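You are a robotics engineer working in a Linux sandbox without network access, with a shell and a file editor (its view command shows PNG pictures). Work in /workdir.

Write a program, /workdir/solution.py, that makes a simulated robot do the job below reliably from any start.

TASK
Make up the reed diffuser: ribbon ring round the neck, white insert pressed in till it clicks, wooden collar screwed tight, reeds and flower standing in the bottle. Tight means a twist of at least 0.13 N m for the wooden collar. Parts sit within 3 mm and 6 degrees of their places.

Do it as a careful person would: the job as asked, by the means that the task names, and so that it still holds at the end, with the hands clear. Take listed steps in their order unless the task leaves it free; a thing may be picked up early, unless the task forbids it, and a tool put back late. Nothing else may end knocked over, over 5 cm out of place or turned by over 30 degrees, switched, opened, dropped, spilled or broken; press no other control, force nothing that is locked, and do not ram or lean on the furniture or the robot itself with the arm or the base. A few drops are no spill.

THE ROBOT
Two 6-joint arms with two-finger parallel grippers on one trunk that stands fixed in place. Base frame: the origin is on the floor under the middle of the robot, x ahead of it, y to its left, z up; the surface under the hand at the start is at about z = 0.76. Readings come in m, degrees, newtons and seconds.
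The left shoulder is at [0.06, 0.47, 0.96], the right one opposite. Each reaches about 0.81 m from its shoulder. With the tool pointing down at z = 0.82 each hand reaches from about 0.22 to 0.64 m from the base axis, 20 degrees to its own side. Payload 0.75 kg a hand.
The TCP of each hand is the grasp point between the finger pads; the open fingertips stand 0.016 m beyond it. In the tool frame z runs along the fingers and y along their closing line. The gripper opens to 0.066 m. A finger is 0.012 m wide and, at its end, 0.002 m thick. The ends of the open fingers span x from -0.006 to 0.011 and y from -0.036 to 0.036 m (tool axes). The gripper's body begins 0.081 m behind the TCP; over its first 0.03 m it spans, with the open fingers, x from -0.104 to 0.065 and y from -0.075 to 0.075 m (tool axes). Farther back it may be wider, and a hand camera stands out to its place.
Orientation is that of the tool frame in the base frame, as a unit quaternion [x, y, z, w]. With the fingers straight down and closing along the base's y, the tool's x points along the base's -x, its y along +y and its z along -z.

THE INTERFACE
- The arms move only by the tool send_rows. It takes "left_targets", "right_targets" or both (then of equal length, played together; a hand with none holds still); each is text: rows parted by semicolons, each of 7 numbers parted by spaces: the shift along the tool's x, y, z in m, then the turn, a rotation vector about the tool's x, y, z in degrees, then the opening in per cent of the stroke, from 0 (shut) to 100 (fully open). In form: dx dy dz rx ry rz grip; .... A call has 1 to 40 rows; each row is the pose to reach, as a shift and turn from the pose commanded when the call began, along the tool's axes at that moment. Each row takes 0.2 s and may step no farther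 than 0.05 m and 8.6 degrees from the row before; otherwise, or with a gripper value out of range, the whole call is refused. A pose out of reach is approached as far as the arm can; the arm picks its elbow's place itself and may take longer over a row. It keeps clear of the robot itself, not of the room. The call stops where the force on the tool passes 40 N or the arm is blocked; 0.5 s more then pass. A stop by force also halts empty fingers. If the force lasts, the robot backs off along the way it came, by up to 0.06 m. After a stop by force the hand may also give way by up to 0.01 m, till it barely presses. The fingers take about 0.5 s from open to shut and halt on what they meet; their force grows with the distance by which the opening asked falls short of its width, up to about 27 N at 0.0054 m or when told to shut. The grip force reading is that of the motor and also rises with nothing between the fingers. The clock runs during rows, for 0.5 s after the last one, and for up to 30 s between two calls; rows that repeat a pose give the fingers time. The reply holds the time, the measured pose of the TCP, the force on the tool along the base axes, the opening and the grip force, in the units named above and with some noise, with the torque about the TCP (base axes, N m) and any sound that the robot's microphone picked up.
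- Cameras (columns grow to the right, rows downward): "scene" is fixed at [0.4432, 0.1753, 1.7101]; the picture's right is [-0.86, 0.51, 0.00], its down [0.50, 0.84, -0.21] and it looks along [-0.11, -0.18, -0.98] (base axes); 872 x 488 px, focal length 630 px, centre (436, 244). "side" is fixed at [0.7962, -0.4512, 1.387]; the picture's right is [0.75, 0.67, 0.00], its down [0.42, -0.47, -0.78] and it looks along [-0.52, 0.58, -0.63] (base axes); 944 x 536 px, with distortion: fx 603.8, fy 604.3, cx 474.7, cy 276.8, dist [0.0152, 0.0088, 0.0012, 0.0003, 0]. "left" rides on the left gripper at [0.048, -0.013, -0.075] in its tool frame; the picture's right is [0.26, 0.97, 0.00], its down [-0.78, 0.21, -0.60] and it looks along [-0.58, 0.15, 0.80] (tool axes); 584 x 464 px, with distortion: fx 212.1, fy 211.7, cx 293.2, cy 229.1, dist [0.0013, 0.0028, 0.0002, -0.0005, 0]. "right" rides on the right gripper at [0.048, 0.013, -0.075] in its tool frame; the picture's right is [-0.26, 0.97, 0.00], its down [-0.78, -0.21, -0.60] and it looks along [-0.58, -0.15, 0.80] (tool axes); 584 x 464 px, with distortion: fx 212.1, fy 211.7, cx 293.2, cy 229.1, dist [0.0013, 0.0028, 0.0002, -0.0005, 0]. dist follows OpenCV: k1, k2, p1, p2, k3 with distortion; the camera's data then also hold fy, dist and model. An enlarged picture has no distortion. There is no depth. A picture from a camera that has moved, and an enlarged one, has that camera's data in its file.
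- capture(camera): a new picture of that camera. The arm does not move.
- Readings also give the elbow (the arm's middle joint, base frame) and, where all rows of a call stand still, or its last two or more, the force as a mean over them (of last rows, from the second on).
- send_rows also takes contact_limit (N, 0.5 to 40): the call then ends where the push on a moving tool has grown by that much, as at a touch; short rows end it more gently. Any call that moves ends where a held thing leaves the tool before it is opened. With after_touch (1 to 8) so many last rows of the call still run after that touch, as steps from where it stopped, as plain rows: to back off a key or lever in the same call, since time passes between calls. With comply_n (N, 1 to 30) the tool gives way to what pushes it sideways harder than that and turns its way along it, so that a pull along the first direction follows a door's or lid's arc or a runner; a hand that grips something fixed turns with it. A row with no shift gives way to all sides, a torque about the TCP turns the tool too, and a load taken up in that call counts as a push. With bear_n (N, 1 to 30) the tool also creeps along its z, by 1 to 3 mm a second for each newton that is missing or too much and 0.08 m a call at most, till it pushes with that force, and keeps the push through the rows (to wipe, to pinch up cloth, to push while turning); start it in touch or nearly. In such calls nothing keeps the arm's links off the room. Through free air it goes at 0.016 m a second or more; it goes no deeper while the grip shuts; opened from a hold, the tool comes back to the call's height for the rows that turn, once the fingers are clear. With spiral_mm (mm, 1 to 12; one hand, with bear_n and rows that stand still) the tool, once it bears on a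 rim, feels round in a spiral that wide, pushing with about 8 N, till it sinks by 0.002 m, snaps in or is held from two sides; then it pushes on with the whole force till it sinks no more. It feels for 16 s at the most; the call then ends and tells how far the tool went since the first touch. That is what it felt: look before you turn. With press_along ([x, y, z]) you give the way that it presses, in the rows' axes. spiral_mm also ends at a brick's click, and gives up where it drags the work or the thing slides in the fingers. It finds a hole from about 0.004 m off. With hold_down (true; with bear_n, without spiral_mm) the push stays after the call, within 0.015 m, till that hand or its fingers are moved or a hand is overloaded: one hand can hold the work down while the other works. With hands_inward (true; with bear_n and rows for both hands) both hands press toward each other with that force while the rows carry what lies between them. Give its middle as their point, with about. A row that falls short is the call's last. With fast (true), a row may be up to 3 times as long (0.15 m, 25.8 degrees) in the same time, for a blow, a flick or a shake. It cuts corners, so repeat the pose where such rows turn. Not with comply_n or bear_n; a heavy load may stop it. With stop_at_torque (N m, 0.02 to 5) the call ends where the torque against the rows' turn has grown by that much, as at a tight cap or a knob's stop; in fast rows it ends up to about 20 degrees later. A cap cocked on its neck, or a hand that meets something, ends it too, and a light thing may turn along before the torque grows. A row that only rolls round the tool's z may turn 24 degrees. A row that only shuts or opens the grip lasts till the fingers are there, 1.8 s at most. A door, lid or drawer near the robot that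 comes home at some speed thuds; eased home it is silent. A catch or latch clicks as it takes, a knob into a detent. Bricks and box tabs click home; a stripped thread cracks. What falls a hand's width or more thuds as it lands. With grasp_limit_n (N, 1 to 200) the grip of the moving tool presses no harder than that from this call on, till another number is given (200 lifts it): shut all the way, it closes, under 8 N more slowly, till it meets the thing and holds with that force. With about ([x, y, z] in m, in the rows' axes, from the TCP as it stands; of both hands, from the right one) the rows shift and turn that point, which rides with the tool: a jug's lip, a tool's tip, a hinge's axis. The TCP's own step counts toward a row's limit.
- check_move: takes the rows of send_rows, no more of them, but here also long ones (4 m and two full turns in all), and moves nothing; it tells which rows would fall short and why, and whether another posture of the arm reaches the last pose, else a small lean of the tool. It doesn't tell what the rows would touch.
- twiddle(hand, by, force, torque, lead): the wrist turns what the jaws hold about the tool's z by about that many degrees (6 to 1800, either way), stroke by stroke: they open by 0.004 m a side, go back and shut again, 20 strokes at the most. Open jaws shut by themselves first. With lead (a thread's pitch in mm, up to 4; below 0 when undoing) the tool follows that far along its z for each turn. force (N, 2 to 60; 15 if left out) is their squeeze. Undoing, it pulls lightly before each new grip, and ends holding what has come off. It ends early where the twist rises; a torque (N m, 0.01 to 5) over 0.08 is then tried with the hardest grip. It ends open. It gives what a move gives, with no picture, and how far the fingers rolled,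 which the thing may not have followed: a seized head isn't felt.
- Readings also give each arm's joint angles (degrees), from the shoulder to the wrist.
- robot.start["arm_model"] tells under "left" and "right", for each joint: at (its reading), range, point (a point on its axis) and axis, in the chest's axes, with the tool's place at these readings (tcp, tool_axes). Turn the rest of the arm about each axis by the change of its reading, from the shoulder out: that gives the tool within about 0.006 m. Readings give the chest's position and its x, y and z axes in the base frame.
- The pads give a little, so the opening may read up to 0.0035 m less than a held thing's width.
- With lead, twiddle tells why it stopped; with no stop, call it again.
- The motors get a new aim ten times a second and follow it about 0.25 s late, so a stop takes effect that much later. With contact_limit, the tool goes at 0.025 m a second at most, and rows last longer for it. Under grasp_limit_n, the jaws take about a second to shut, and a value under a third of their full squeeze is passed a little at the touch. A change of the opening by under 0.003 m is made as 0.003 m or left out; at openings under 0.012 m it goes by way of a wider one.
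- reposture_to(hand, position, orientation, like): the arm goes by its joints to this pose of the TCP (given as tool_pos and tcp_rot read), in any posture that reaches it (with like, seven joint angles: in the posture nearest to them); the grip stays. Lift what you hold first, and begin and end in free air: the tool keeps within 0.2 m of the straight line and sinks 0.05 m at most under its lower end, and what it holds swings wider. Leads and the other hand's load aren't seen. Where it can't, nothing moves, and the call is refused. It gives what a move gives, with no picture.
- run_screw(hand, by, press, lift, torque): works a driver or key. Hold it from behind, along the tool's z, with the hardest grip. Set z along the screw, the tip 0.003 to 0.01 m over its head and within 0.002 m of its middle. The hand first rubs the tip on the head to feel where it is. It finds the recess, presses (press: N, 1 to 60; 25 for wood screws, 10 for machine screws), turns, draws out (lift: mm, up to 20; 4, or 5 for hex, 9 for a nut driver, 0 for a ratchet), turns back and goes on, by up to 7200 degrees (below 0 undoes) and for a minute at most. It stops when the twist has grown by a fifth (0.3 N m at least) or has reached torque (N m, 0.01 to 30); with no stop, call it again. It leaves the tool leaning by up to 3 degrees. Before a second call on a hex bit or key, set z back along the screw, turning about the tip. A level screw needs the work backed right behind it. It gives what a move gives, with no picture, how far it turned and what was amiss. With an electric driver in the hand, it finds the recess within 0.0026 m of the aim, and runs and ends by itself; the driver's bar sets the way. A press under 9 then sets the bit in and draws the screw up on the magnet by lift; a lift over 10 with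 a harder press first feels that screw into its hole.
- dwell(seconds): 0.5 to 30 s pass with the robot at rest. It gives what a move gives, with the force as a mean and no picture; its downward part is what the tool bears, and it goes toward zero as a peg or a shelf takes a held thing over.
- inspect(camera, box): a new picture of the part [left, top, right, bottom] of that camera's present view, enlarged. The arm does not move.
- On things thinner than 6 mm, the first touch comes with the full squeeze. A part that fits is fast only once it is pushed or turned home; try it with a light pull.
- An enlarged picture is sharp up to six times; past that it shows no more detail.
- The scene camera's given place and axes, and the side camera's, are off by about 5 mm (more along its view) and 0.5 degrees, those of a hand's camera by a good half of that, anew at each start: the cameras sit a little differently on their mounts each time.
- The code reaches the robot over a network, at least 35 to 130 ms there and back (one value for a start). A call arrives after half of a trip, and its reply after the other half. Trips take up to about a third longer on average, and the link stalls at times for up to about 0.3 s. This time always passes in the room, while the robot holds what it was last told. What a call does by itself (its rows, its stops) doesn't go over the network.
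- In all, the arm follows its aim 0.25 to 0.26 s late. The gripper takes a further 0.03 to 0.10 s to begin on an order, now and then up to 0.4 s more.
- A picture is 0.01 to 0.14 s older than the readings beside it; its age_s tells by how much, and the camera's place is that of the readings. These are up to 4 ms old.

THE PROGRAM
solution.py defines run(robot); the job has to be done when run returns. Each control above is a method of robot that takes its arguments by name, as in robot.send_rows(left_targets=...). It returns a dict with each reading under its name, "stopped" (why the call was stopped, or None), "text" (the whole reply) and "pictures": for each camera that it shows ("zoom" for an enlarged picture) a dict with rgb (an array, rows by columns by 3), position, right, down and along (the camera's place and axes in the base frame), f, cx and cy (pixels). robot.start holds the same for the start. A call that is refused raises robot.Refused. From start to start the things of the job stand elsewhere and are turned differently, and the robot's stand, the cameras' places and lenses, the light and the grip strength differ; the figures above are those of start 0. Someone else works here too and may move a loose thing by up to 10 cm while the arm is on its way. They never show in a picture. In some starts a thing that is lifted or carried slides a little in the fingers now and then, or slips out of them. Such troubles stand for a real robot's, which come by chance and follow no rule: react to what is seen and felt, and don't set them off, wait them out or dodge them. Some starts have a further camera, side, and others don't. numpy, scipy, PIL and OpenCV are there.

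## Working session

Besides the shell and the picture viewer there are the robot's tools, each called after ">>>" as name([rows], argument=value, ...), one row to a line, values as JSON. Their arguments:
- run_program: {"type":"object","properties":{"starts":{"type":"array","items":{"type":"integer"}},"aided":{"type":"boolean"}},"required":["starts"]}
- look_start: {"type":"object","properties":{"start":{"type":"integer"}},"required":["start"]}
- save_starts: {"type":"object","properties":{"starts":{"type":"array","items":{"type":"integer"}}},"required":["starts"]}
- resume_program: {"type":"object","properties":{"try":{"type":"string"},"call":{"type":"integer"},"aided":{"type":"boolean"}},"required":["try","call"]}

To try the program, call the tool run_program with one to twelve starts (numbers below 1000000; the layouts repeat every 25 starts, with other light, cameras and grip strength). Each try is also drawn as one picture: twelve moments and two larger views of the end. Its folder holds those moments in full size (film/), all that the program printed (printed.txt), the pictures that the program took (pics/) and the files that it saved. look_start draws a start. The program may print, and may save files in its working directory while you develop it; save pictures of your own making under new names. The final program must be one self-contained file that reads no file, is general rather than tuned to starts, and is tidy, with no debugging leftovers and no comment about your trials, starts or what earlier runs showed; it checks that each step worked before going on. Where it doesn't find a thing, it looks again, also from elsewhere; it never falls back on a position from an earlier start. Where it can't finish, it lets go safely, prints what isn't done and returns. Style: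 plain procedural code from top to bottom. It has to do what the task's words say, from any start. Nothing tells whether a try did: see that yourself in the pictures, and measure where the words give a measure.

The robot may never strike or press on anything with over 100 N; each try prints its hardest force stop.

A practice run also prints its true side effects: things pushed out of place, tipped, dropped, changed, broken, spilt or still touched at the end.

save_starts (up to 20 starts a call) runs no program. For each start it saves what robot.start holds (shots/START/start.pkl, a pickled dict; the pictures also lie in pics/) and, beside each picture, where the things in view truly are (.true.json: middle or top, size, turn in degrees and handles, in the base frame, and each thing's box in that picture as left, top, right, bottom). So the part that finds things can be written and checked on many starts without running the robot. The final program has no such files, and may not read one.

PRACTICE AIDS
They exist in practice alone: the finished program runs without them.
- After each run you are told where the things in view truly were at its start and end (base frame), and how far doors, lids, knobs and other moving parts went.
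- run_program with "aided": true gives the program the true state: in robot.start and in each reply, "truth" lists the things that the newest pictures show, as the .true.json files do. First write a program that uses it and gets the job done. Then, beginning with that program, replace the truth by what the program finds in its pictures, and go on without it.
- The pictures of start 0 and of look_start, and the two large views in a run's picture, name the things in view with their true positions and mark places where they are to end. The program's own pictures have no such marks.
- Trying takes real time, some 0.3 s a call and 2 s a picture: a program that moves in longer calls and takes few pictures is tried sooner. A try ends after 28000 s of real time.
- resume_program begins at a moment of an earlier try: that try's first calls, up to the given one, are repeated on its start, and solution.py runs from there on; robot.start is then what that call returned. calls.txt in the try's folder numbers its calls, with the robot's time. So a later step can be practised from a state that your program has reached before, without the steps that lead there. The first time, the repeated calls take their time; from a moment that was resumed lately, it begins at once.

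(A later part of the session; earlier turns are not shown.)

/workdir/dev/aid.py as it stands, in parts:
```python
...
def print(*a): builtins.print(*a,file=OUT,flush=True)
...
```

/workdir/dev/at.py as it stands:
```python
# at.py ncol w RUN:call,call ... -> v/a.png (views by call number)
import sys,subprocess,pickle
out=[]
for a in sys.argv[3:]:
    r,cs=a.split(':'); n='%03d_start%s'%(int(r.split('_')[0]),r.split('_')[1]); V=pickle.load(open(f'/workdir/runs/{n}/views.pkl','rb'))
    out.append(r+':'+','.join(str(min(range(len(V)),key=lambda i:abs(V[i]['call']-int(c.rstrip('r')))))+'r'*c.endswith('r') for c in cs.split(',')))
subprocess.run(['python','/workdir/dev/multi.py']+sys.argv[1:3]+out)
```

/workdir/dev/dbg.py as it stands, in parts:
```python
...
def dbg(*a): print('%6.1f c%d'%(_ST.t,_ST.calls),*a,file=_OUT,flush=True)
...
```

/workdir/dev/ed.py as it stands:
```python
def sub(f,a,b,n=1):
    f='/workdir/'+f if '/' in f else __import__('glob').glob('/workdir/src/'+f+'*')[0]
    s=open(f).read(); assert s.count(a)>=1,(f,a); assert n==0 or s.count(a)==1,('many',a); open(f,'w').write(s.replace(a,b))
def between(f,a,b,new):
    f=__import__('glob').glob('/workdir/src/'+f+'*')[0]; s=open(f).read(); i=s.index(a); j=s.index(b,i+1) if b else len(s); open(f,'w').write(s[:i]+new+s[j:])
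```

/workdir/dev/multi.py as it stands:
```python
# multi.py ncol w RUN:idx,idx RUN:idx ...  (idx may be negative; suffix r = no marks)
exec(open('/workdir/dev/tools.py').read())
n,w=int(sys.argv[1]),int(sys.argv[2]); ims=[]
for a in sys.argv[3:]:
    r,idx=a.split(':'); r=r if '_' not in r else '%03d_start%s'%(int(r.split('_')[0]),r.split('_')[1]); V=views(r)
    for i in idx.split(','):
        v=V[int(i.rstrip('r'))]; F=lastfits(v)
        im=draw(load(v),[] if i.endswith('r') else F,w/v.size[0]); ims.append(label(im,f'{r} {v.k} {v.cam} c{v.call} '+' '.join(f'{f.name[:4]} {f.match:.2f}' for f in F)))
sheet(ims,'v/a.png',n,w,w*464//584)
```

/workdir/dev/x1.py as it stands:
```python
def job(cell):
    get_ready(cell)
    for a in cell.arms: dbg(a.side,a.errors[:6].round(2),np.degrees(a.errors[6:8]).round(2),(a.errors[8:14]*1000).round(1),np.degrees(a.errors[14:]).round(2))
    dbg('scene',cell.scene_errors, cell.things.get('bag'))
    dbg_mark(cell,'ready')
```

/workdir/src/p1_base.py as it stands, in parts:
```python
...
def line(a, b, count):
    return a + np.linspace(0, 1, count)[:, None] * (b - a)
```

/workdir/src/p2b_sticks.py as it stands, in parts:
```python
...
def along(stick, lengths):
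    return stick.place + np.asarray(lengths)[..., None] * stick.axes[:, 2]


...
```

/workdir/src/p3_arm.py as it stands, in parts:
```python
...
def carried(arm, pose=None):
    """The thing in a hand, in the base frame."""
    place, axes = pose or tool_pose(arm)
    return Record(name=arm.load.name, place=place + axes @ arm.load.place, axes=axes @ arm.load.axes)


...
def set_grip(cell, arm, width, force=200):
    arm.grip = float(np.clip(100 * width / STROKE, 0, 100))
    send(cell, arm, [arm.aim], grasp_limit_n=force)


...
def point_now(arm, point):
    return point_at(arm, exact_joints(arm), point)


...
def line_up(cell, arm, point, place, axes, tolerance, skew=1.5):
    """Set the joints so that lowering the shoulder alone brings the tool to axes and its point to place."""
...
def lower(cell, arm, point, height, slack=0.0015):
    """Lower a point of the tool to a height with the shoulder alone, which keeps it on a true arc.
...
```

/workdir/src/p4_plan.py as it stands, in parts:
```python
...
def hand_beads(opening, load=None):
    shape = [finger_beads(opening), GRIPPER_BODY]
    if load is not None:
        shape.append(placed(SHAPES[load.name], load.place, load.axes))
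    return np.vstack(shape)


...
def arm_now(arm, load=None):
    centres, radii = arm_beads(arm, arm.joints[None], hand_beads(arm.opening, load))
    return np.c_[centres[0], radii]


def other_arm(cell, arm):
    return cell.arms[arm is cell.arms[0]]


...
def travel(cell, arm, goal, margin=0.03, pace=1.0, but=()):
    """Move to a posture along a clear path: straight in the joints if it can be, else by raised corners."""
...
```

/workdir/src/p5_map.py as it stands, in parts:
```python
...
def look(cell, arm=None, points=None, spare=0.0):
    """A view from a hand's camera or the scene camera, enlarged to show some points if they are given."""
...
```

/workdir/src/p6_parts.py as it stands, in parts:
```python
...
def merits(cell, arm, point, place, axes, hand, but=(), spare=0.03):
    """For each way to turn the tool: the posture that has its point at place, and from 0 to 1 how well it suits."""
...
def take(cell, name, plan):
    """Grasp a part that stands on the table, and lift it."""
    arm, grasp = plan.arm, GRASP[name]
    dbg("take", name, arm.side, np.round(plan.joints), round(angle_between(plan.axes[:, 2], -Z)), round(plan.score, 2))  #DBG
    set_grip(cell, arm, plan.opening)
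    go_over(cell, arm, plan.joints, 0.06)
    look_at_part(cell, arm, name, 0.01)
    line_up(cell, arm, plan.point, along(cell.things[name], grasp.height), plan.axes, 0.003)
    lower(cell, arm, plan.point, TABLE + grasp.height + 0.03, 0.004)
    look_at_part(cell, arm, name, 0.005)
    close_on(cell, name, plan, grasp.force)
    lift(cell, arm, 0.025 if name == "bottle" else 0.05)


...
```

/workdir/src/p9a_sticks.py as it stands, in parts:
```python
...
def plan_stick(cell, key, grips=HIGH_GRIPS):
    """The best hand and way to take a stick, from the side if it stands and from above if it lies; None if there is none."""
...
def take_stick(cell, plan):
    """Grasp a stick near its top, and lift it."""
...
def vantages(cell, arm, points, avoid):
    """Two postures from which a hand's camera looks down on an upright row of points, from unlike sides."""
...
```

```bash
cd /workdir && grep -E "take flower|seen flower|borne|TRUE flower|TROUBLE|opening" runs/072_start43/out.txt | tail -32 | cut -c1-150; grep -E "take flower|seen flower|borne|TRUE flower|TROUBLE|opening" runs/072_start25/out.txt | tail -9 | cut -c1-150; python dev/at.py 3 600 72_43:739,757,775,811 72_25:656,674; ls runs/072_start43/film | head -20
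```

```text
 188.4 c125    opening 0.0382
 236.1 c174    opening 0.0248
 241.7 c180 TROUBLE the bottle isn't where it was
 241.7 c181    TRUE flower [0.547, 0.148, 0.772] yaw 167.0 tilt 85
 348.6 c282    opening 0.0378
 388.2 c307    opening 0.0367
 585.9 c496    opening 0.0011
 697.4 c591    opening 0.0036
 787.4 c666    opening 0.0029
 874.8 c736 take flower left [ 30.  56.  53.  -8.  71. -71.] 6 1.82 0.178
 881.1 c739    seen flower [ 0.1 -0.   0. ]
 886.8 c744    borne 1.01 -0.93 14.4
 888.0 c745 TROUBLE the hand doesn't get down to the flower
 888.0 c746    TRUE flower [0.547, 0.147, 0.771] yaw 167.0 tilt 86
 896.1 c754 take flower left [ 31.  51.  65. -12.  58. -67.] 11 1.8 0.178
 904.5 c757    seen flower [-0.2  0.1  0. ]
 910.4 c762    borne 0.83 -0.45 15.1
 911.6 c763 TROUBLE the hand doesn't get down to the flower
 911.6 c764    TRUE flower [0.549, 0.147, 0.771] yaw 166.0 tilt 86
 920.5 c772 take flower left [ 32.  47.  74. -16.  47. -64.] 18 1.8 0.178
 929.0 c775    seen flower [-0.1 -1.  -0.1]
 935.1 c780    borne 0.56 -0.86 16.6
 936.1 c781 TROUBLE the hand doesn't get down to the flower
 936.1 c782    TRUE flower [0.552, 0.145, 0.771] yaw 166.0 tilt 86
 945.4 c790 take flower left [ 33.  45.  76. -15.  53. -54.] 12 1.82 0.178
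 953.4 c793    seen flower [ 0.2 -1.  -0.1]
 959.2 c798    borne 0.5 -0.96 15.8
 960.2 c799 TROUBLE the hand doesn't get down to the flower
 960.2 c800    TRUE flower [0.528, 0.149, 0.771] yaw 2.0 tilt 86
 968.9 c808 take flower left [ 33.  46.  73.  -3.  68. -46.] 6 1.77 0.178
 976.4 c811    seen flower [ 0.5 -0.9 -0.1]
 985.5 c819    opening 0.0007
 709.5 c579    opening 0.0032
 799.9 c652 take flower right [ 51.  28. 108.  -9.  39. -74.] 7 1.67 0.178
 807.1 c655    seen flower [-0. -0. -0.]
 813.6 c661    borne 0.12 -1.14 9.2
 814.6 c662 TROUBLE the hand doesn't get down to the flower
 814.6 c663    TRUE flower [0.302, -0.114, 0.765] yaw 40.0 tilt 82
 824.4 c671 take flower right [ 50.  29. 107.  -8.  40. -75.] 6 1.67 0.178
 833.5 c674    seen flower [ 0.4 -1.   0.1]
 842.9 c682    opening 0.0032
00_0s.png
01_50s.png
02_93s.png
03_156s.png
04_243s.png
05_358s.png
06_520s.png
07_640s.png
08_790s.png
09_912s.png
10_960s.png
11_1075s.png
```

View /workdir/v/a.png

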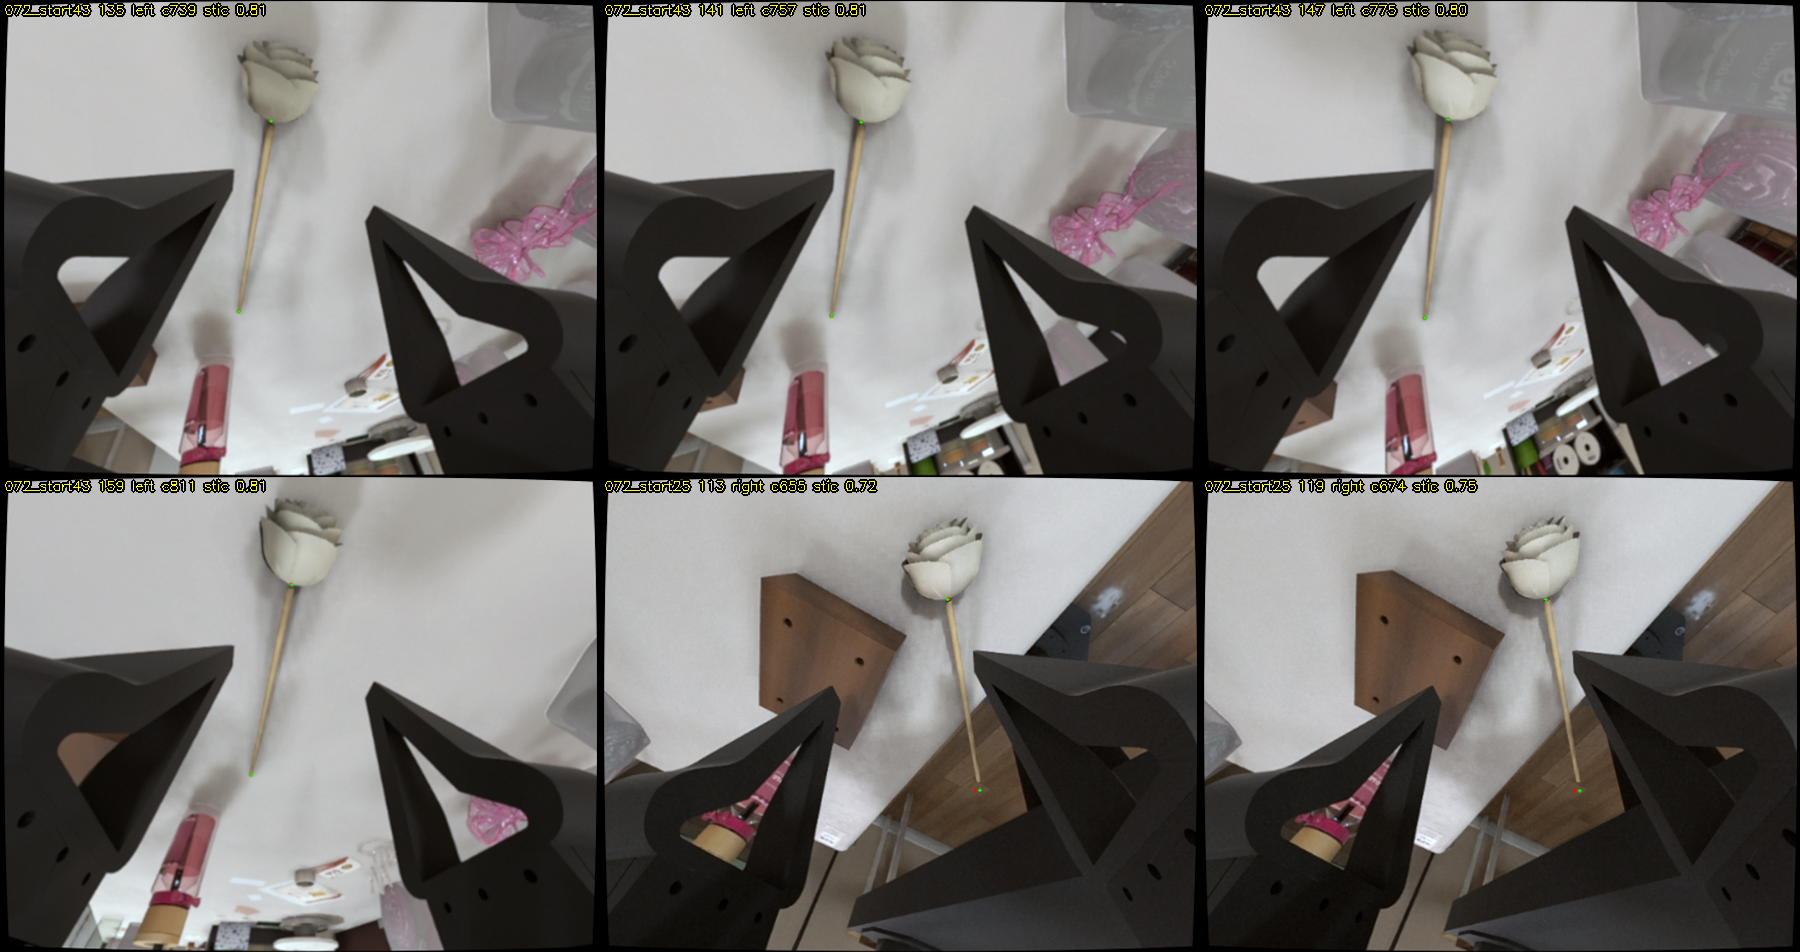

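```bash
cd /workdir && awk '$2>="c739" && $2<="c745" || $2>="c811" && $2<="c819"' runs/072_start43/out.txt | grep -E " c[0-9]{3} " | cut -c1-150 | grep -v TRUE; sed -n 1,82p src/p1_base.py | grep -nE "STEM|HEAD|BARE"; grep -n -A22 "^def finger_beads" src/p4*.py; python - <<'EOF'
import cv2,numpy as np
a=[cv2.imread(f'/workdir/runs/072_start43/film/{n}.png') for n in ('09_912s','10_960s')]
print(a[0].shape); cv2.imwrite('/workdir/v/a.png',np.hstack(a))
EOF
```

```text
 881.1 c739    seen flower [ 0.1 -0.   0. ]
 882.2 c740    line_up [-1.  -0.9 -0. ] [ 0.1 -0.1  0.1]
 886.8 c744    borne 1.01 -0.93 14.4
 888.0 c745 TROUBLE the hand doesn't get down to the flower
 976.4 c811    seen flower [ 0.5 -0.9 -0.1]
 977.7 c812    line_up [-1.8 -3.3 -0. ] [ 0.2 -0.2 -0.2]
 978.9 c813    line_up [-2.9  0.7 -0. ] [ 1.2 -0.1 -0.4]
 980.1 c814    line_up [ 0.  -0.9 -0. ] [ 0.7 -0.9 -0.5]
 985.5 c819    opening 0.0007
32:REED, STEM, HEAD = 0.190, 0.200, 0.036
47:def finger_beads(opening):
48-    return np.array([(x, side * (opening + thick) / 2, z, thick / 2) for z, least, most, thick in FINGER for side in (-1, 1)
49-                     for x in np.linspace(least + thick / 2, most - thick / 2, 3)])
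50-
51-
52-def hand_beads(opening, load=None):
53-    shape = [finger_beads(opening), GRIPPER_BODY]
54-    if load is not None:
55-        shape.append(placed(SHAPES[load.name], load.place, load.axes))
56-    return np.vstack(shape)
57-
58-
59-def arm_beads(arm, joints, hand):
60-    """Bead centres of the whole arm for a batch of postures, and their radii."""
61-    elbow, wrist, place, axes = links(arm, joints)
62-    shares = np.linspace(0, 1, 7)[:, None]
63-    centres = np.concatenate([place[:, None] + hand[:, :3] @ np.swapaxes(axes, 1, 2),
64-                              wrist[:, None] + shares * (elbow - wrist)[:, None],
65-                              elbow[:, None] + shares[1:4] * (arm.shoulder - elbow)[:, None]], axis=1)
66-    return centres, np.r_[hand[:, 3], np.full(7, 0.036), np.full(3, 0.045)]
67-
68-
69-def arm_now(arm, load=None):
(400, 640, 3)
```

View /workdir/v/a.png

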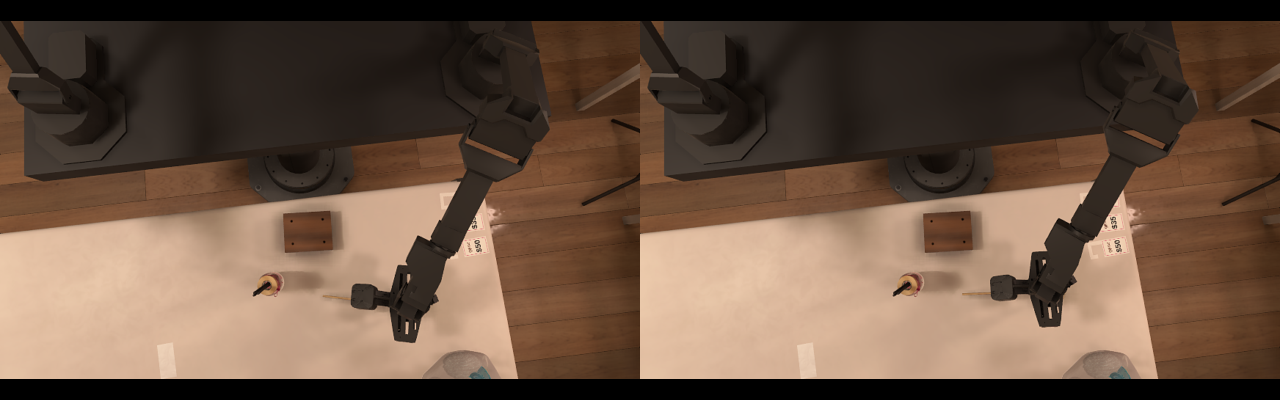

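```bash
cd /workdir && cat dev/x32.py dev/x34.py build.sh; grep -n "FINGER = " -A3 src/p4*.py; cat > dev/x35.py <<'EOF'
def job(cell):
    plan = plan_stick(cell, "flower")
    try:
        take_stick(cell, plan)
    except RuntimeError as t:
        dbg("TROUBLE", t)
    arm = plan.arm
    dbg("miss", (point_now(arm, plan.point) - along(cell.things.get("flower") or carried(arm), 0.178)) * 1000, plan.axes)
    look(cell, arm)
    look(cell, arm, point_now(arm, plan.point), 0.03)
    w = other_arm(cell, arm)
    p = point_now(arm, plan.point)
    for j in vantages(cell, w, line(p, p + 0.02 * Z, 3), arm_now(arm)[-40:]):
        travel(cell, w, j, margin=0.04)
        look(cell, w, p, 0.04)
EOF
./build.sh x35 runs/072_start43/cell_s9_736.pkl
```

```text
def job(cell):
    for k,step in enumerate(STEPS):
        if k<getattr(cell,'stage',0): continue
        dbg('STEP',step[0]); cell.stage=k
        if not persist(cell,*step[1:]):
            print('FAILED',step[0]); break
        cell.stage=k+1; dbg_mark(cell,'s%d'%(k+1))
    let_go(cell)
    print('end',_ST.t,_ST.calls)
def job(cell):
    global draw_reed
    plain=draw_reed; n=[0]
    def provoked(cell,arm):
        n[0]+=1
        if n[0] in (1,3,5):
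            d=arm.load.place*0; place,axes=tool_pose(arm); tip=carried(arm).place
            out=unit((tip-cell.things['block'].place)*[1,1,0])
            R=spin(np.radians({1:3.5,3:4,5:3}[n[0]])*np.cross(Z,out))
            for _ in range(3):
                ch=joints_for(arm,tip+R@(place-tip),R@axes)-exact_joints(arm)
                follow(cell,arm,list(line(arm.aim,arm.aim+0.8*ch,5)[1:]))
            dbg('PROVOKED')
        plain(cell,arm)
    draw_reed=provoked
    persist(cell,put_reeds)
    let_go(cell)
#!/bin/bash
# build.sh            -> full debug build;  build.sh x1 [cell.pkl] -> experiment dev/x1.py (optionally resumed from a saved cell); build.sh final
cd /workdir; if [ -n "$2" ] && [ ! -f "$2" ]; then echo NO SUCH CELL; exit 1; fi
if [ "$1" = final ]; then cat src/p*.py | grep -v '#DBG' > solution.py; exit; fi
cat src/p*.py dev/dbg.py > solution.py
if [ -n "$1" ] && [ "$1" != - ]; then cat dev/$1.py >> solution.py; fi
python - "$2" >> solution.py <<'PY'
import sys,base64,zlib,pickle,re
f=sys.argv[1]
if f:
    c=pickle.load(open(f,'rb'))
    import numpy as np
    for p in c.cameras.values(): p['rgb']=np.zeros_like(p['rgb'])
    print('_CELL=%r'%base64.b64encode(zlib.compress(pickle.dumps(c)))); print('_ST.calls=%s'%re.findall(r'_(\d+)\.pkl',f)[0])
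else: print('_CELL=None')
print('''
def run(robot):
    import base64,zlib,traceback
    robot=dbg_wrap(robot)
    if _CELL: cell=_pk.loads(zlib.decompress(base64.b64decode(_CELL))); cell.robot=robot; vars(cell).update({k:v for k,v in _NEW.items() if k not in vars(cell)})
    else: cell=make_cell(robot)
    try: job(cell)
    except Exception: dbg(traceback.format_exc()); print(traceback.format_exc()[-300:])
    dbg_end()''')
PY
30:FINGER = [(0.0135, -0.006, 0.006, 0.004), (0.008, -0.007, 0.008, 0.006), (0.001, -0.009, 0.011, 0.009),
31-          (-0.009, -0.013, 0.015, 0.014), (-0.022, -0.018, 0.020, 0.020), (-0.040, -0.025, 0.027, 0.028),
32-          (-0.064, -0.028, 0.030, 0.032)]
33-SHAPES = {
```

>>> resume_program(try="072_start43", call=736, aided=true)

```text
start 43: the program ran to its end; ended at 901 s after 18 calls; force stops 0; side effects: rd flower is still touched; picture: runs/073_start43/film.png
truly, at the start (base frame, m): diffuser bottle middle [0.542, -0.044, 0.819], turned -102.0 degrees; ribbon ring middle [0.462, 0.237, 0.764], turned 162.0 degrees; reed middle [0.349, 0.054, 0.859], turned -93.0 degrees; reed middle [0.344, -0.021, 0.859], turned -93.0 degrees; reed middle [0.4, 0.051, 0.859], turned -93.0 degrees; wood flower middle [0.547, 0.148, 0.772], turned 167.0 degrees; neck insert middle [0.343, -0.093, 0.766], turned 38.0 degrees; wooden collar middle [0.458, 0.15, 0.772], turned 27.0 degrees; reed block middle [0.372, 0.015, 0.777], turned -93.0 degrees; 25 dollar hang tag middle [0.338, 0.387, 0.76], turned 177.0 degrees; 35 dollar hang tag middle [0.395, 0.387, 0.76], turned 180.0 degrees; 50 dollar hang tag middle [0.453, 0.387, 0.76], turned -177.0 degrees; fern gift bow middle [0.703, 0.291, 0.986], turned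 -88.0 degrees; fern gift bag front handle middle [0.721, 0.295, 1.003], turned -88.0 degrees
truly, at the end (base frame, m): diffuser bottle middle [0.479, -0.077, 0.819], turned -102.0 degrees; ribbon ring middle [0.481, -0.075, 0.856], turned 148.0 degrees; reed middle [0.477, -0.081, 0.866], turned -6.0 degrees; reed middle [0.478, -0.075, 0.866], turned -22.0 degrees; reed middle [0.482, -0.078, 0.866], turned -15.0 degrees; wood flower middle [0.561, 0.14, 0.831], turned 167.0 degrees; neck insert middle [0.479, -0.077, 0.874], turned 116.0 degrees; wooden collar middle [0.479, -0.077, 0.875], turned -88.0 degrees; packed bath pouf middle [0.696, 0.317, 0.815], turned -86.0 degrees; body mist bottle middle [0.75, 0.259, 0.855], turned -86.0 degrees; fern gift bag middle [0.736, 0.301, 0.861]; clear cap middle [0.75, 0.259, 0.934], turned -86.0 degrees; shower gel bottle middle [0.744, 0.333, 0.837], turned -83.0 degrees; reed block middle [0.373, 0.015, 0.777], turned -93.0 degrees; bottle cap middle [0.744, 0.333, 0.914], turned -83.0 degrees; fern gift bow middle [0.703, 0.291, 0.986], turned -88.0 degrees
```

```bash
cd /workdir && cat runs/073_start43/out.txt | cut -c1-170; python dev/at.py 3 600 73_43:739,748,749,750,752,754
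```

```text
   0.0 c736 take flower left [ 30.  56.  53.  -8.  71. -71.] 6 1.82 0.178
 877.1 c737    travel left 1 3 [ 30.  49.  53.  -8.  71. -71.] [0.221 0.044]
 881.0 c739    seen flower [-0.  0.  0.]
 882.1 c740    line_up [-1.6 -0.6 -0. ] [ 0.2  0.1 -0.1]
 883.5 c741    line_up [-1.2 -0.6 -0. ] [-0.  -0.3  0.2]
 889.8 c747    opening 0.0007
 891.4 c748 miss [ 0.3086  0.5169 -1.4732] [[ 0.2137  0.9749  0.0628]
 [ 0.9732 -0.218   0.0728]
 [ 0.0847  0.0455 -0.9954]]
 891.4 c750    vantages 69 [1.93 1.99] 0.91 [[-0.01, -0.27, 0.26], [-0.24, -0.1, 0.17]]
 891.4 c750    travel right 0 2 [ 34.  38.  54.  30.  51. 138.] [0.221 0.066]
 896.1 c752    travel right 1 3 [ 62.  40.  62. -24.  26.  90.] [0.066 0.076]
```

View /workdir/v/a.png

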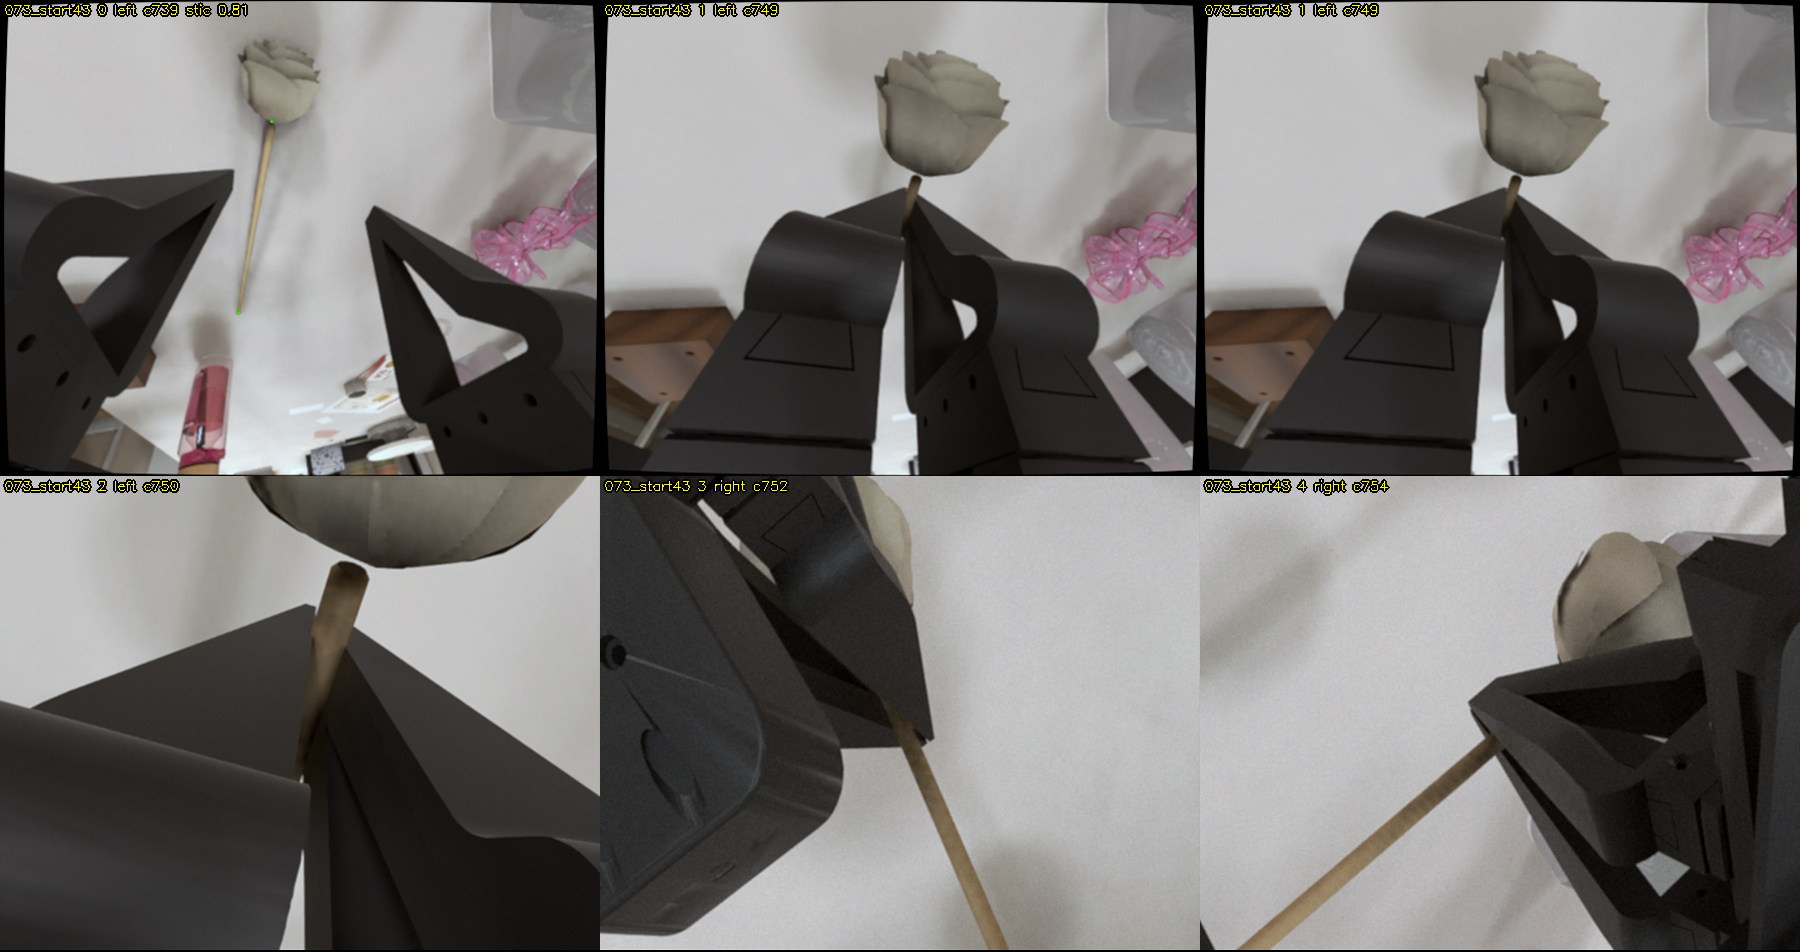

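```bash
cd /workdir && python - <<'EOF'
exec(open('/workdir/dev/ed.py').read())
sub('p9a','''    set_grip(cell, arm, plan.opening)
    line_up(cell, arm, plan.point, place, axes, 0.0015)
    if lower(cell, arm, plan.point, place[2], 0.001) > 0.005:
''','''    roomy = merits(cell, arm, plan.point, place, axes[None], hand_beads(0.028), (key,))[1][0] > 0.2
    set_grip(cell, arm, 0.028 if roomy else plan.opening)
    line_up(cell, arm, plan.point, place, axes, 0.0015)
    short = lower(cell, arm, plan.point, place[2], 0.001)
    dbg("   at stick", roomy, np.round((point_now(arm, plan.point) - place) @ axes * 1000, 1))  #DBG
    if short > 0.005:
''')
EOF
for s in 19 26; do grep -E "survey flower|seen flower|TRUE flower|TROUBLE|take flower" runs/072_start$s/out.txt | tail -7 | cut -c1-120; done; echo; grep -vE "line_up|travel|calib|feel|advance|TRUE (ring|insert|collar|flower)" runs/072_start41/out.txt | awk '{c=substr($2,2)+0} c>=505 && c<=535 || c>=640 && c<=745' | cut -c1-150
```

```text
 121.1 c79    survey flower [ 0.4755 -0.3756  0.7622] 
1008.6 c833 take flower right [ 29.  44.  77.   0.  53. 137.] 8 1.82 0.178
1015.5 c836 TROUBLE the flower isn't where it was
1015.5 c837    TRUE flower [0.523, -0.274, 0.772] yaw -127.0 tilt 85
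1023.7 c845    survey flower [ 0.4781 -0.3786  0.7619] 
1023.7 c845 take flower right [ 27.  47.  71.  -1.  56. 143.] 8 1.82 0.178
1030.5 c848    seen flower [1.2 1.6 0.2]
  85.1 c50    survey flower [0.3982 0.1426 0.7618] 
 705.2 c612 take flower left [26. 60. 50. 32. 59.  6.] 29 1.77 0.178
 711.8 c615 TROUBLE the flower isn't where it was
 711.8 c616    TRUE flower [0.51, 0.105, 0.772] yaw 160.0 tilt 85
 719.6 c624    survey flower [0.3976 0.1393 0.7618] 
 719.6 c624 take flower left [  37.   56.   56.    0.   46. -154.] 21 1.59 0.178
 729.6 c627    seen flower [0.1 0.3 0. ]

 593.4 c510    block 1.0 122 [ 0.5 -1.   0.3]
 593.4 c510    TRUE block [ 0.387 -0.028  0.76 ] yaw -101.0 tilt 0
 595.2 c511 entry reed left [ 75.  30.  72. -62. 109. -75.] 1.87
 598.2 c513    vantages 74 [1.09 0.81] 0.62 [[0.12, -0.15, 0.21], [0.0, -0.23, 0.13]]
 601.9 c515 TROUBLE the bottle isn't where it was
 601.9 c516    TRUE bottle [0.331 0.106 0.76 ] yaw -9.0 tilt 0
 601.9 c516    TRUE reeds [([0.326, 0.129, 1.072], 10), ([0.355, -0.06, 0.859], 1), ([0.42, 0.003, 0.859], 1)]
 601.9 c516 MARK t2
 611.3 c521    survey bottle [0.3273 0.1074 0.76  ] 
 611.3 c522    survey block [ 0.3836 -0.0271  0.76  ] [1, 2]
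 611.3 c523    survey flower [0.4933 0.0163 0.762 ] 
 611.3 c523 entry reed left [ 76.  33.  66. -63. 110. -77.] 1.87
 621.6 c525    vantages 85 [1.04 0.72] 0.73 [[0.15, -0.14, 0.17], [0.0, -0.27, 0.23]]
 626.4 c527    watch 0.96 [-0.3  1.7 -0.1] 0.7
 628.9 c529    watch 0.74 [-0.2 -0.8  0.4] 0.19
 628.9 c530    watch 0.77 [-0.9 -0.3 -1.4] 0.16
 628.9 c530 TROUBLE the reed has slipped in the fingers
 628.9 c531    TRUE bottle [0.331 0.106 0.76 ] yaw -9.0 tilt 0
 628.9 c531    TRUE reeds [([0.328, 0.117, 1.076], 10), ([0.355, -0.06, 0.859], 1), ([0.42, 0.003, 0.859], 1)]
 628.9 c531 MARK t3
 793.2 c644    opening 0.0012
 800.3 c652    block 0.97 34 [-1.   0.7  0.3]
 801.5 c653    vantages 286 [1.78 1.99] 0.86 [[0.1, -0.11, 0.17], [-0.04, -0.12, 0.17]]
 805.2 c655    block 1.0 144 [-1.9  1.9 -0.4]
 805.2 c655    TRUE block [ 0.387 -0.028  0.76 ] yaw -102.0 tilt 0
 807.0 c656 entry reed left [ 78.  18.  90. -68.  87. -75.] 1.86
 822.1 c660    vantages 163 [0.98 1.09] 0.8 [[-0.06, -0.26, 0.23], [0.13, -0.16, 0.12]]
 828.2 c662    watch 0.69 [-2.4  1.4 -2.2] 0.28
 828.2 c663    watch 0.79 [-2.2  1.9 -2.9] 0.36
 828.2 c663 TROUBLE the reed has slipped in the fingers
 828.2 c664    TRUE bottle [0.331 0.106 0.76 ] yaw -9.0 tilt 0
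 828.2 c664    TRUE reeds [([0.401, 0.277, 0.762], 90), ([0.324, 0.115, 1.079], 11), ([0.333, 0.107, 0.865], 12)]
 828.2 c664 MARK t4
 840.7 c669    survey bottle [0.3273 0.1074 0.76  ] 
 840.7 c670    survey block [ 0.3831 -0.0267  0.76  ] []
 840.7 c671    survey flower [0.4933 0.0163 0.762 ] 
 840.7 c671 entry reed left [ 74.   1. 113. -77.  55. -79.] 1.84
 852.2 c673    vantages 274 [1.16 1.16] 0.93 [[-0.08, -0.21, 0.14], [0.14, -0.13, 0.13]]
 856.7 c675    watch 0.62 [-1.  -0.3 -1.7] 0.76
 859.3 c677    watch 0.9 [1.1 0.2 1.2] 0.69
 859.3 c677    stick [[-3.4, 0.2, -0.2], [-6.2, 0.8, -0.4]]
 873.7 c690    watch 0.92 [ 1.7  1.1 -0.2] 0.62
 876.3 c692    watch 0.68 [-0.8  0.1 -1.7] 0.72
 876.3 c692    stick [[0.4, 0.5, 0.0], [-0.1, 0.7, 0.0]]
 876.3 c692    miss [-1.2  3.2  0. ]
 878.2 c693    nudged [-0.7  2.   0. ]
 879.8 c694    nudged [-0.2  0.8  0. ]
 896.9 c712    watch 0.72 [-1.8  1.4 -3.5] 0.77
 899.6 c714    watch 0.89 [1.1 0.1 1.2] 0.76
 899.6 c714    stick [[-2.2, -1.5, -0.1], [-0.4, 0.3, 0.0]]
 899.6 c714    through [-2.7 -3.1 -0.1]
 912.4 c726    righted [-1.4 -1.8  2.6 -3.5 -0.8]
 913.8 c727    righted [-1.  -1.1  3.  -1.3 -1.5]
 913.8 c728    in bottle [0.331, 0.106, 0.819] 0 [([2.0, -4.0, 78.0], 10), ([3.0, 1.0, 47.0], 10)]
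 916.9 c731    free bottle [0.331, 0.106, 0.819] 0 [([-1.0, -3.0, 47.0], 11), ([3.0, 1.0, 47.0], 10)]
 926.5 c735    survey block [ 0.3831 -0.0267  0.76  ] []
 926.5 c737    survey reed [0.302  0.2797 0.762 ] 
 926.5 c737 take reed left [  24.   37.   91.    2.   51. -158.] 0 1.83 0.178
 936.1 c740    seen reed [0.  0.5 0. ]
```

```bash
cd /workdir && python dev/at.py 3 600 72_19:836 72_26:615 72_41:529,530,662,663; grep -vE "line_up|calib|feel|advance|TRUE (ring|insert|collar|flower)" runs/072_start41/out.txt | awk '{c=substr($2,2)+0} c>=531 && c<=560' | cut -c1-150; cat src/p2b*.py
```

```text
 628.9 c531    TRUE bottle [0.331 0.106 0.76 ] yaw -9.0 tilt 0
 628.9 c531    TRUE reeds [([0.328, 0.117, 1.076], 10), ([0.355, -0.06, 0.859], 1), ([0.42, 0.003, 0.859], 1)]
 628.9 c531 MARK t3
 628.9 c531    travel left 0 2 [ -9. -28. 107.   5.  81. -10.] [0.097 0.221]
 635.2 c533    travel right 0 2 [ -8. -29. 108.   2.  80. -12.] [0.112 0.221]
 639.3 c536    survey bottle [0.3273 0.1075 0.76  ] 
 639.3 c537    survey block [ 0.3836 -0.0271  0.76  ] [1, 2]
 639.3 c538    survey flower [0.4933 0.0163 0.762 ] 
 639.3 c539    travel left 0 2 [  21.   43.   68.   10.   81. -163.] [0.221 0.052]
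 654.9 c546    travel left 0 2 [ -9. -28. 107.   5.  81. -10.] [0.064 0.221]
 660.5 c549    survey reed [0.302  0.2797 0.762 ] 
 660.5 c549 take 2 right [35. 49. 61. 72. 78. 68.] 70 1.85 0.178
 662.7 c550    travel right 0 2 [35. 42. 61. 72. 78. 68.] [0.221 0.055]
 666.5 c552    block 0.9 132 [-0.9  1.1  0. ]
 666.5 c552    seen 2 [-1.1  1.1  0. ]
 677.4 c560    opening 0.0015


# ---------------------------------------------------------------- finding sticks

# A stick's frame has its origin at the tip that goes into the bottle, and its z along the stick.
BARE = {"reed": REED, "flower": STEM}
# Mixes of log colours in which a stick stands out: browner than its background, or else darker or lighter.
STANDS_OUT = {"reed": np.array([X - Z, -0.5 * LIGHT]), "flower": np.array([X - Z, 0.5 * LIGHT])}


def stick_at(name, tip, toward):
    return Record(name=name, place=tip, axes=swing(Z, toward - tip))


def along(stick, lengths):
    return stick.place + np.asarray(lengths)[..., None] * stick.axes[:, 2]


def ridges(view, name, points, shifts):
    """How much it looks as if a stick ran through each point at each sideways shift, from 0 to 1."""
    across = unit(np.cross(points[-1] - points[0], points[0] - view.eye))
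    offsets = shifts[:, None] + np.array([-0.0042, -0.0034, -0.0009, 0, 0.0009, 0.0034, 0.0042])
    pixels = project(view, points[:, None, None] + offsets[..., None] * across)
    value = np.log(sample(view.image, pixels) + 0.05) @ STANDS_OUT[name].T
    contrast = (value[:, :, 2:5].mean(axis=2) - np.maximum(value[:, :, :2].mean(axis=2), value[:, :, 5:].mean(axis=2))).max(axis=-1)
    return across, (0.8 * ramp(contrast, 0.035, 0.15) + 0.2 * ramp(contrast, 0.15, 1)) * in_view(view, pixels).all(axis=2)


def trace(view, name, a, b, reach_a, reach_b):
    """The stick that runs near the line from a to b: those ends shifted onto it, and which share of it shows."""
    step, points = 0.0005, line(a, b, 48)
    half = int(max(reach_a, reach_b) / step)
    across, response = ridges(view, name, points, np.arange(-half, half + 1) * step)
    sides = sample(view.image, project(view, points[:, None] + np.outer([-0.012, -0.006, 0.006, 0.012], across))).mean(axis=2)
    shown = ~behind(view.eye, points, view.screens) & in_view(view, project(view, points))
    shown &= (np.median(sides, axis=1) > 0.25) | (name != "reed")
    ends = np.stack(np.meshgrid(*[np.arange(-int(r / step), int(r / step) + 1) for r in (reach_a, reach_b)]), -1).reshape(-1, 2)
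    columns = np.rint(line(ends[:, 0], ends[:, 1], len(points))).astype(int) + half
    scores = np.take_along_axis(response, columns, axis=1)[shown].sum(axis=0) / max(shown.sum(), 16)
    best = ends[np.argmax(scores * (1 - 0.2 * np.abs(ends).mean(axis=1) / half))]
    weights = np.maximum(scores - 0.85 * scores[np.all(ends == best, axis=1)], 0) * (np.abs(ends - best).max(axis=1) < 6) + 1e-12
    shifts = weights @ ends / weights.sum() * step
    dbg_trace(view, a, b, a + shifts[0] * across, b + shifts[1] * across, scores.max())  #DBG
    return Record(a=a + shifts[0] * across, b=b + shifts[1] * across, match=float(scores[np.all(ends == best, axis=1)][0]))


def end_shift(view, stick, length, reach):
    """How far along a stick the end of its bare part lies beyond a length."""
    shifts = np.arange(-reach - 0.012, reach + 0.0121, 0.001)
    profile = ridges(view, stick.name, along(stick, length + shifts), np.array([-0.0007, 0, 0.0007]))[1].max(axis=1)
    return shifts[12 + np.argmax(np.convolve(profile, np.sign(np.arange(-12, 13)), "valid"))]


def at_height(view, point, z):
    return view.eye + (point - view.eye) * (z - view.eye[2]) / np.minimum(point[..., 2:] - view.eye[2], -1e-3)


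def spot_sticks(view, name, grid):
    """Likely poses of a stick that lies on the table, best first."""
    masks = level_masks(view, grid, TABLE + (0.010 if name == "flower" else 0.002))
    mask = masks.tan if name == "flower" else masks.dark * ramp(band(masks.cloth, 0.005, 0.010), 0.3, 0.6)
    thin = cv2.GaussianBlur(cv2.morphologyEx(mask, cv2.MORPH_TOPHAT, np.ones((6, 6))), (0, 0), 0.8)
    size, found = int(np.hypot(*thin.shape)), []
    middle = (np.array(thin.shape[::-1]) - 1) / 2
    for degrees in range(180):
        back = turn(2, degrees)[:2, :2]
        warp = np.c_[back, middle - back @ [size / 2, size / 2]]
        score = cv2.blur(cv2.warpAffine(thin, warp, (size, size), flags=cv2.WARP_INVERSE_MAP | cv2.INTER_LINEAR),
                         (int(BARE[name] / GRID), 1), borderType=cv2.BORDER_CONSTANT)
        _, best, _, where = cv2.minMaxLoc(score)
        found.append((best, grid[0, 0] + np.r_[(warp @ np.r_[where, 1])[::-1] * GRID, TABLE], np.r_[back[::-1, 0], 0]))
    sticks = []
    for score, centre, way in sorted(found, key=lambda each: -each[0]):
        if score > 0.15 and all(abs(way @ stick.axes[:, 2]) < 0.97 for stick in sticks):
            ends = centre + np.array([[-0.5], [0.5]]) * BARE[name] * way + 0.002 * Z
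            if name == "flower":
                heads = [np.mean(colour_masks(sample(view.image, project(view, (
                    centre + side * (STEM + HEAD) / 2 * way + np.vstack([circle(r, 0.025, 24) for r in (0.005, 0.012)]))[None]))).cream)
                    for side in (-1, 1)]
                ends = ends[np.argsort(heads)] + [0 * Z, 0.017 * Z]
            sticks.append(stick_at(name, *ends))
    return sticks[:3]


def refit_stick(view, stick, reach):
    """Refine the pose of a stick that lies on the table; None if it isn't there."""
    length = BARE[stick.name]
    a, b = along(stick, [0, length])
    seen = trace(view, stick.name, a, b, 2 * reach, reach)
    if seen.match < 0.5:
        return None
    stick = stick_at(stick.name, at_height(view, seen.a, a[2]), at_height(view, seen.b, b[2]))
    stick.place = at_height(view, seen.b, b[2]) - length * stick.axes[:, 2]
    stick.place = along(stick, end_shift(view, stick, length, reach))
    return stick
```

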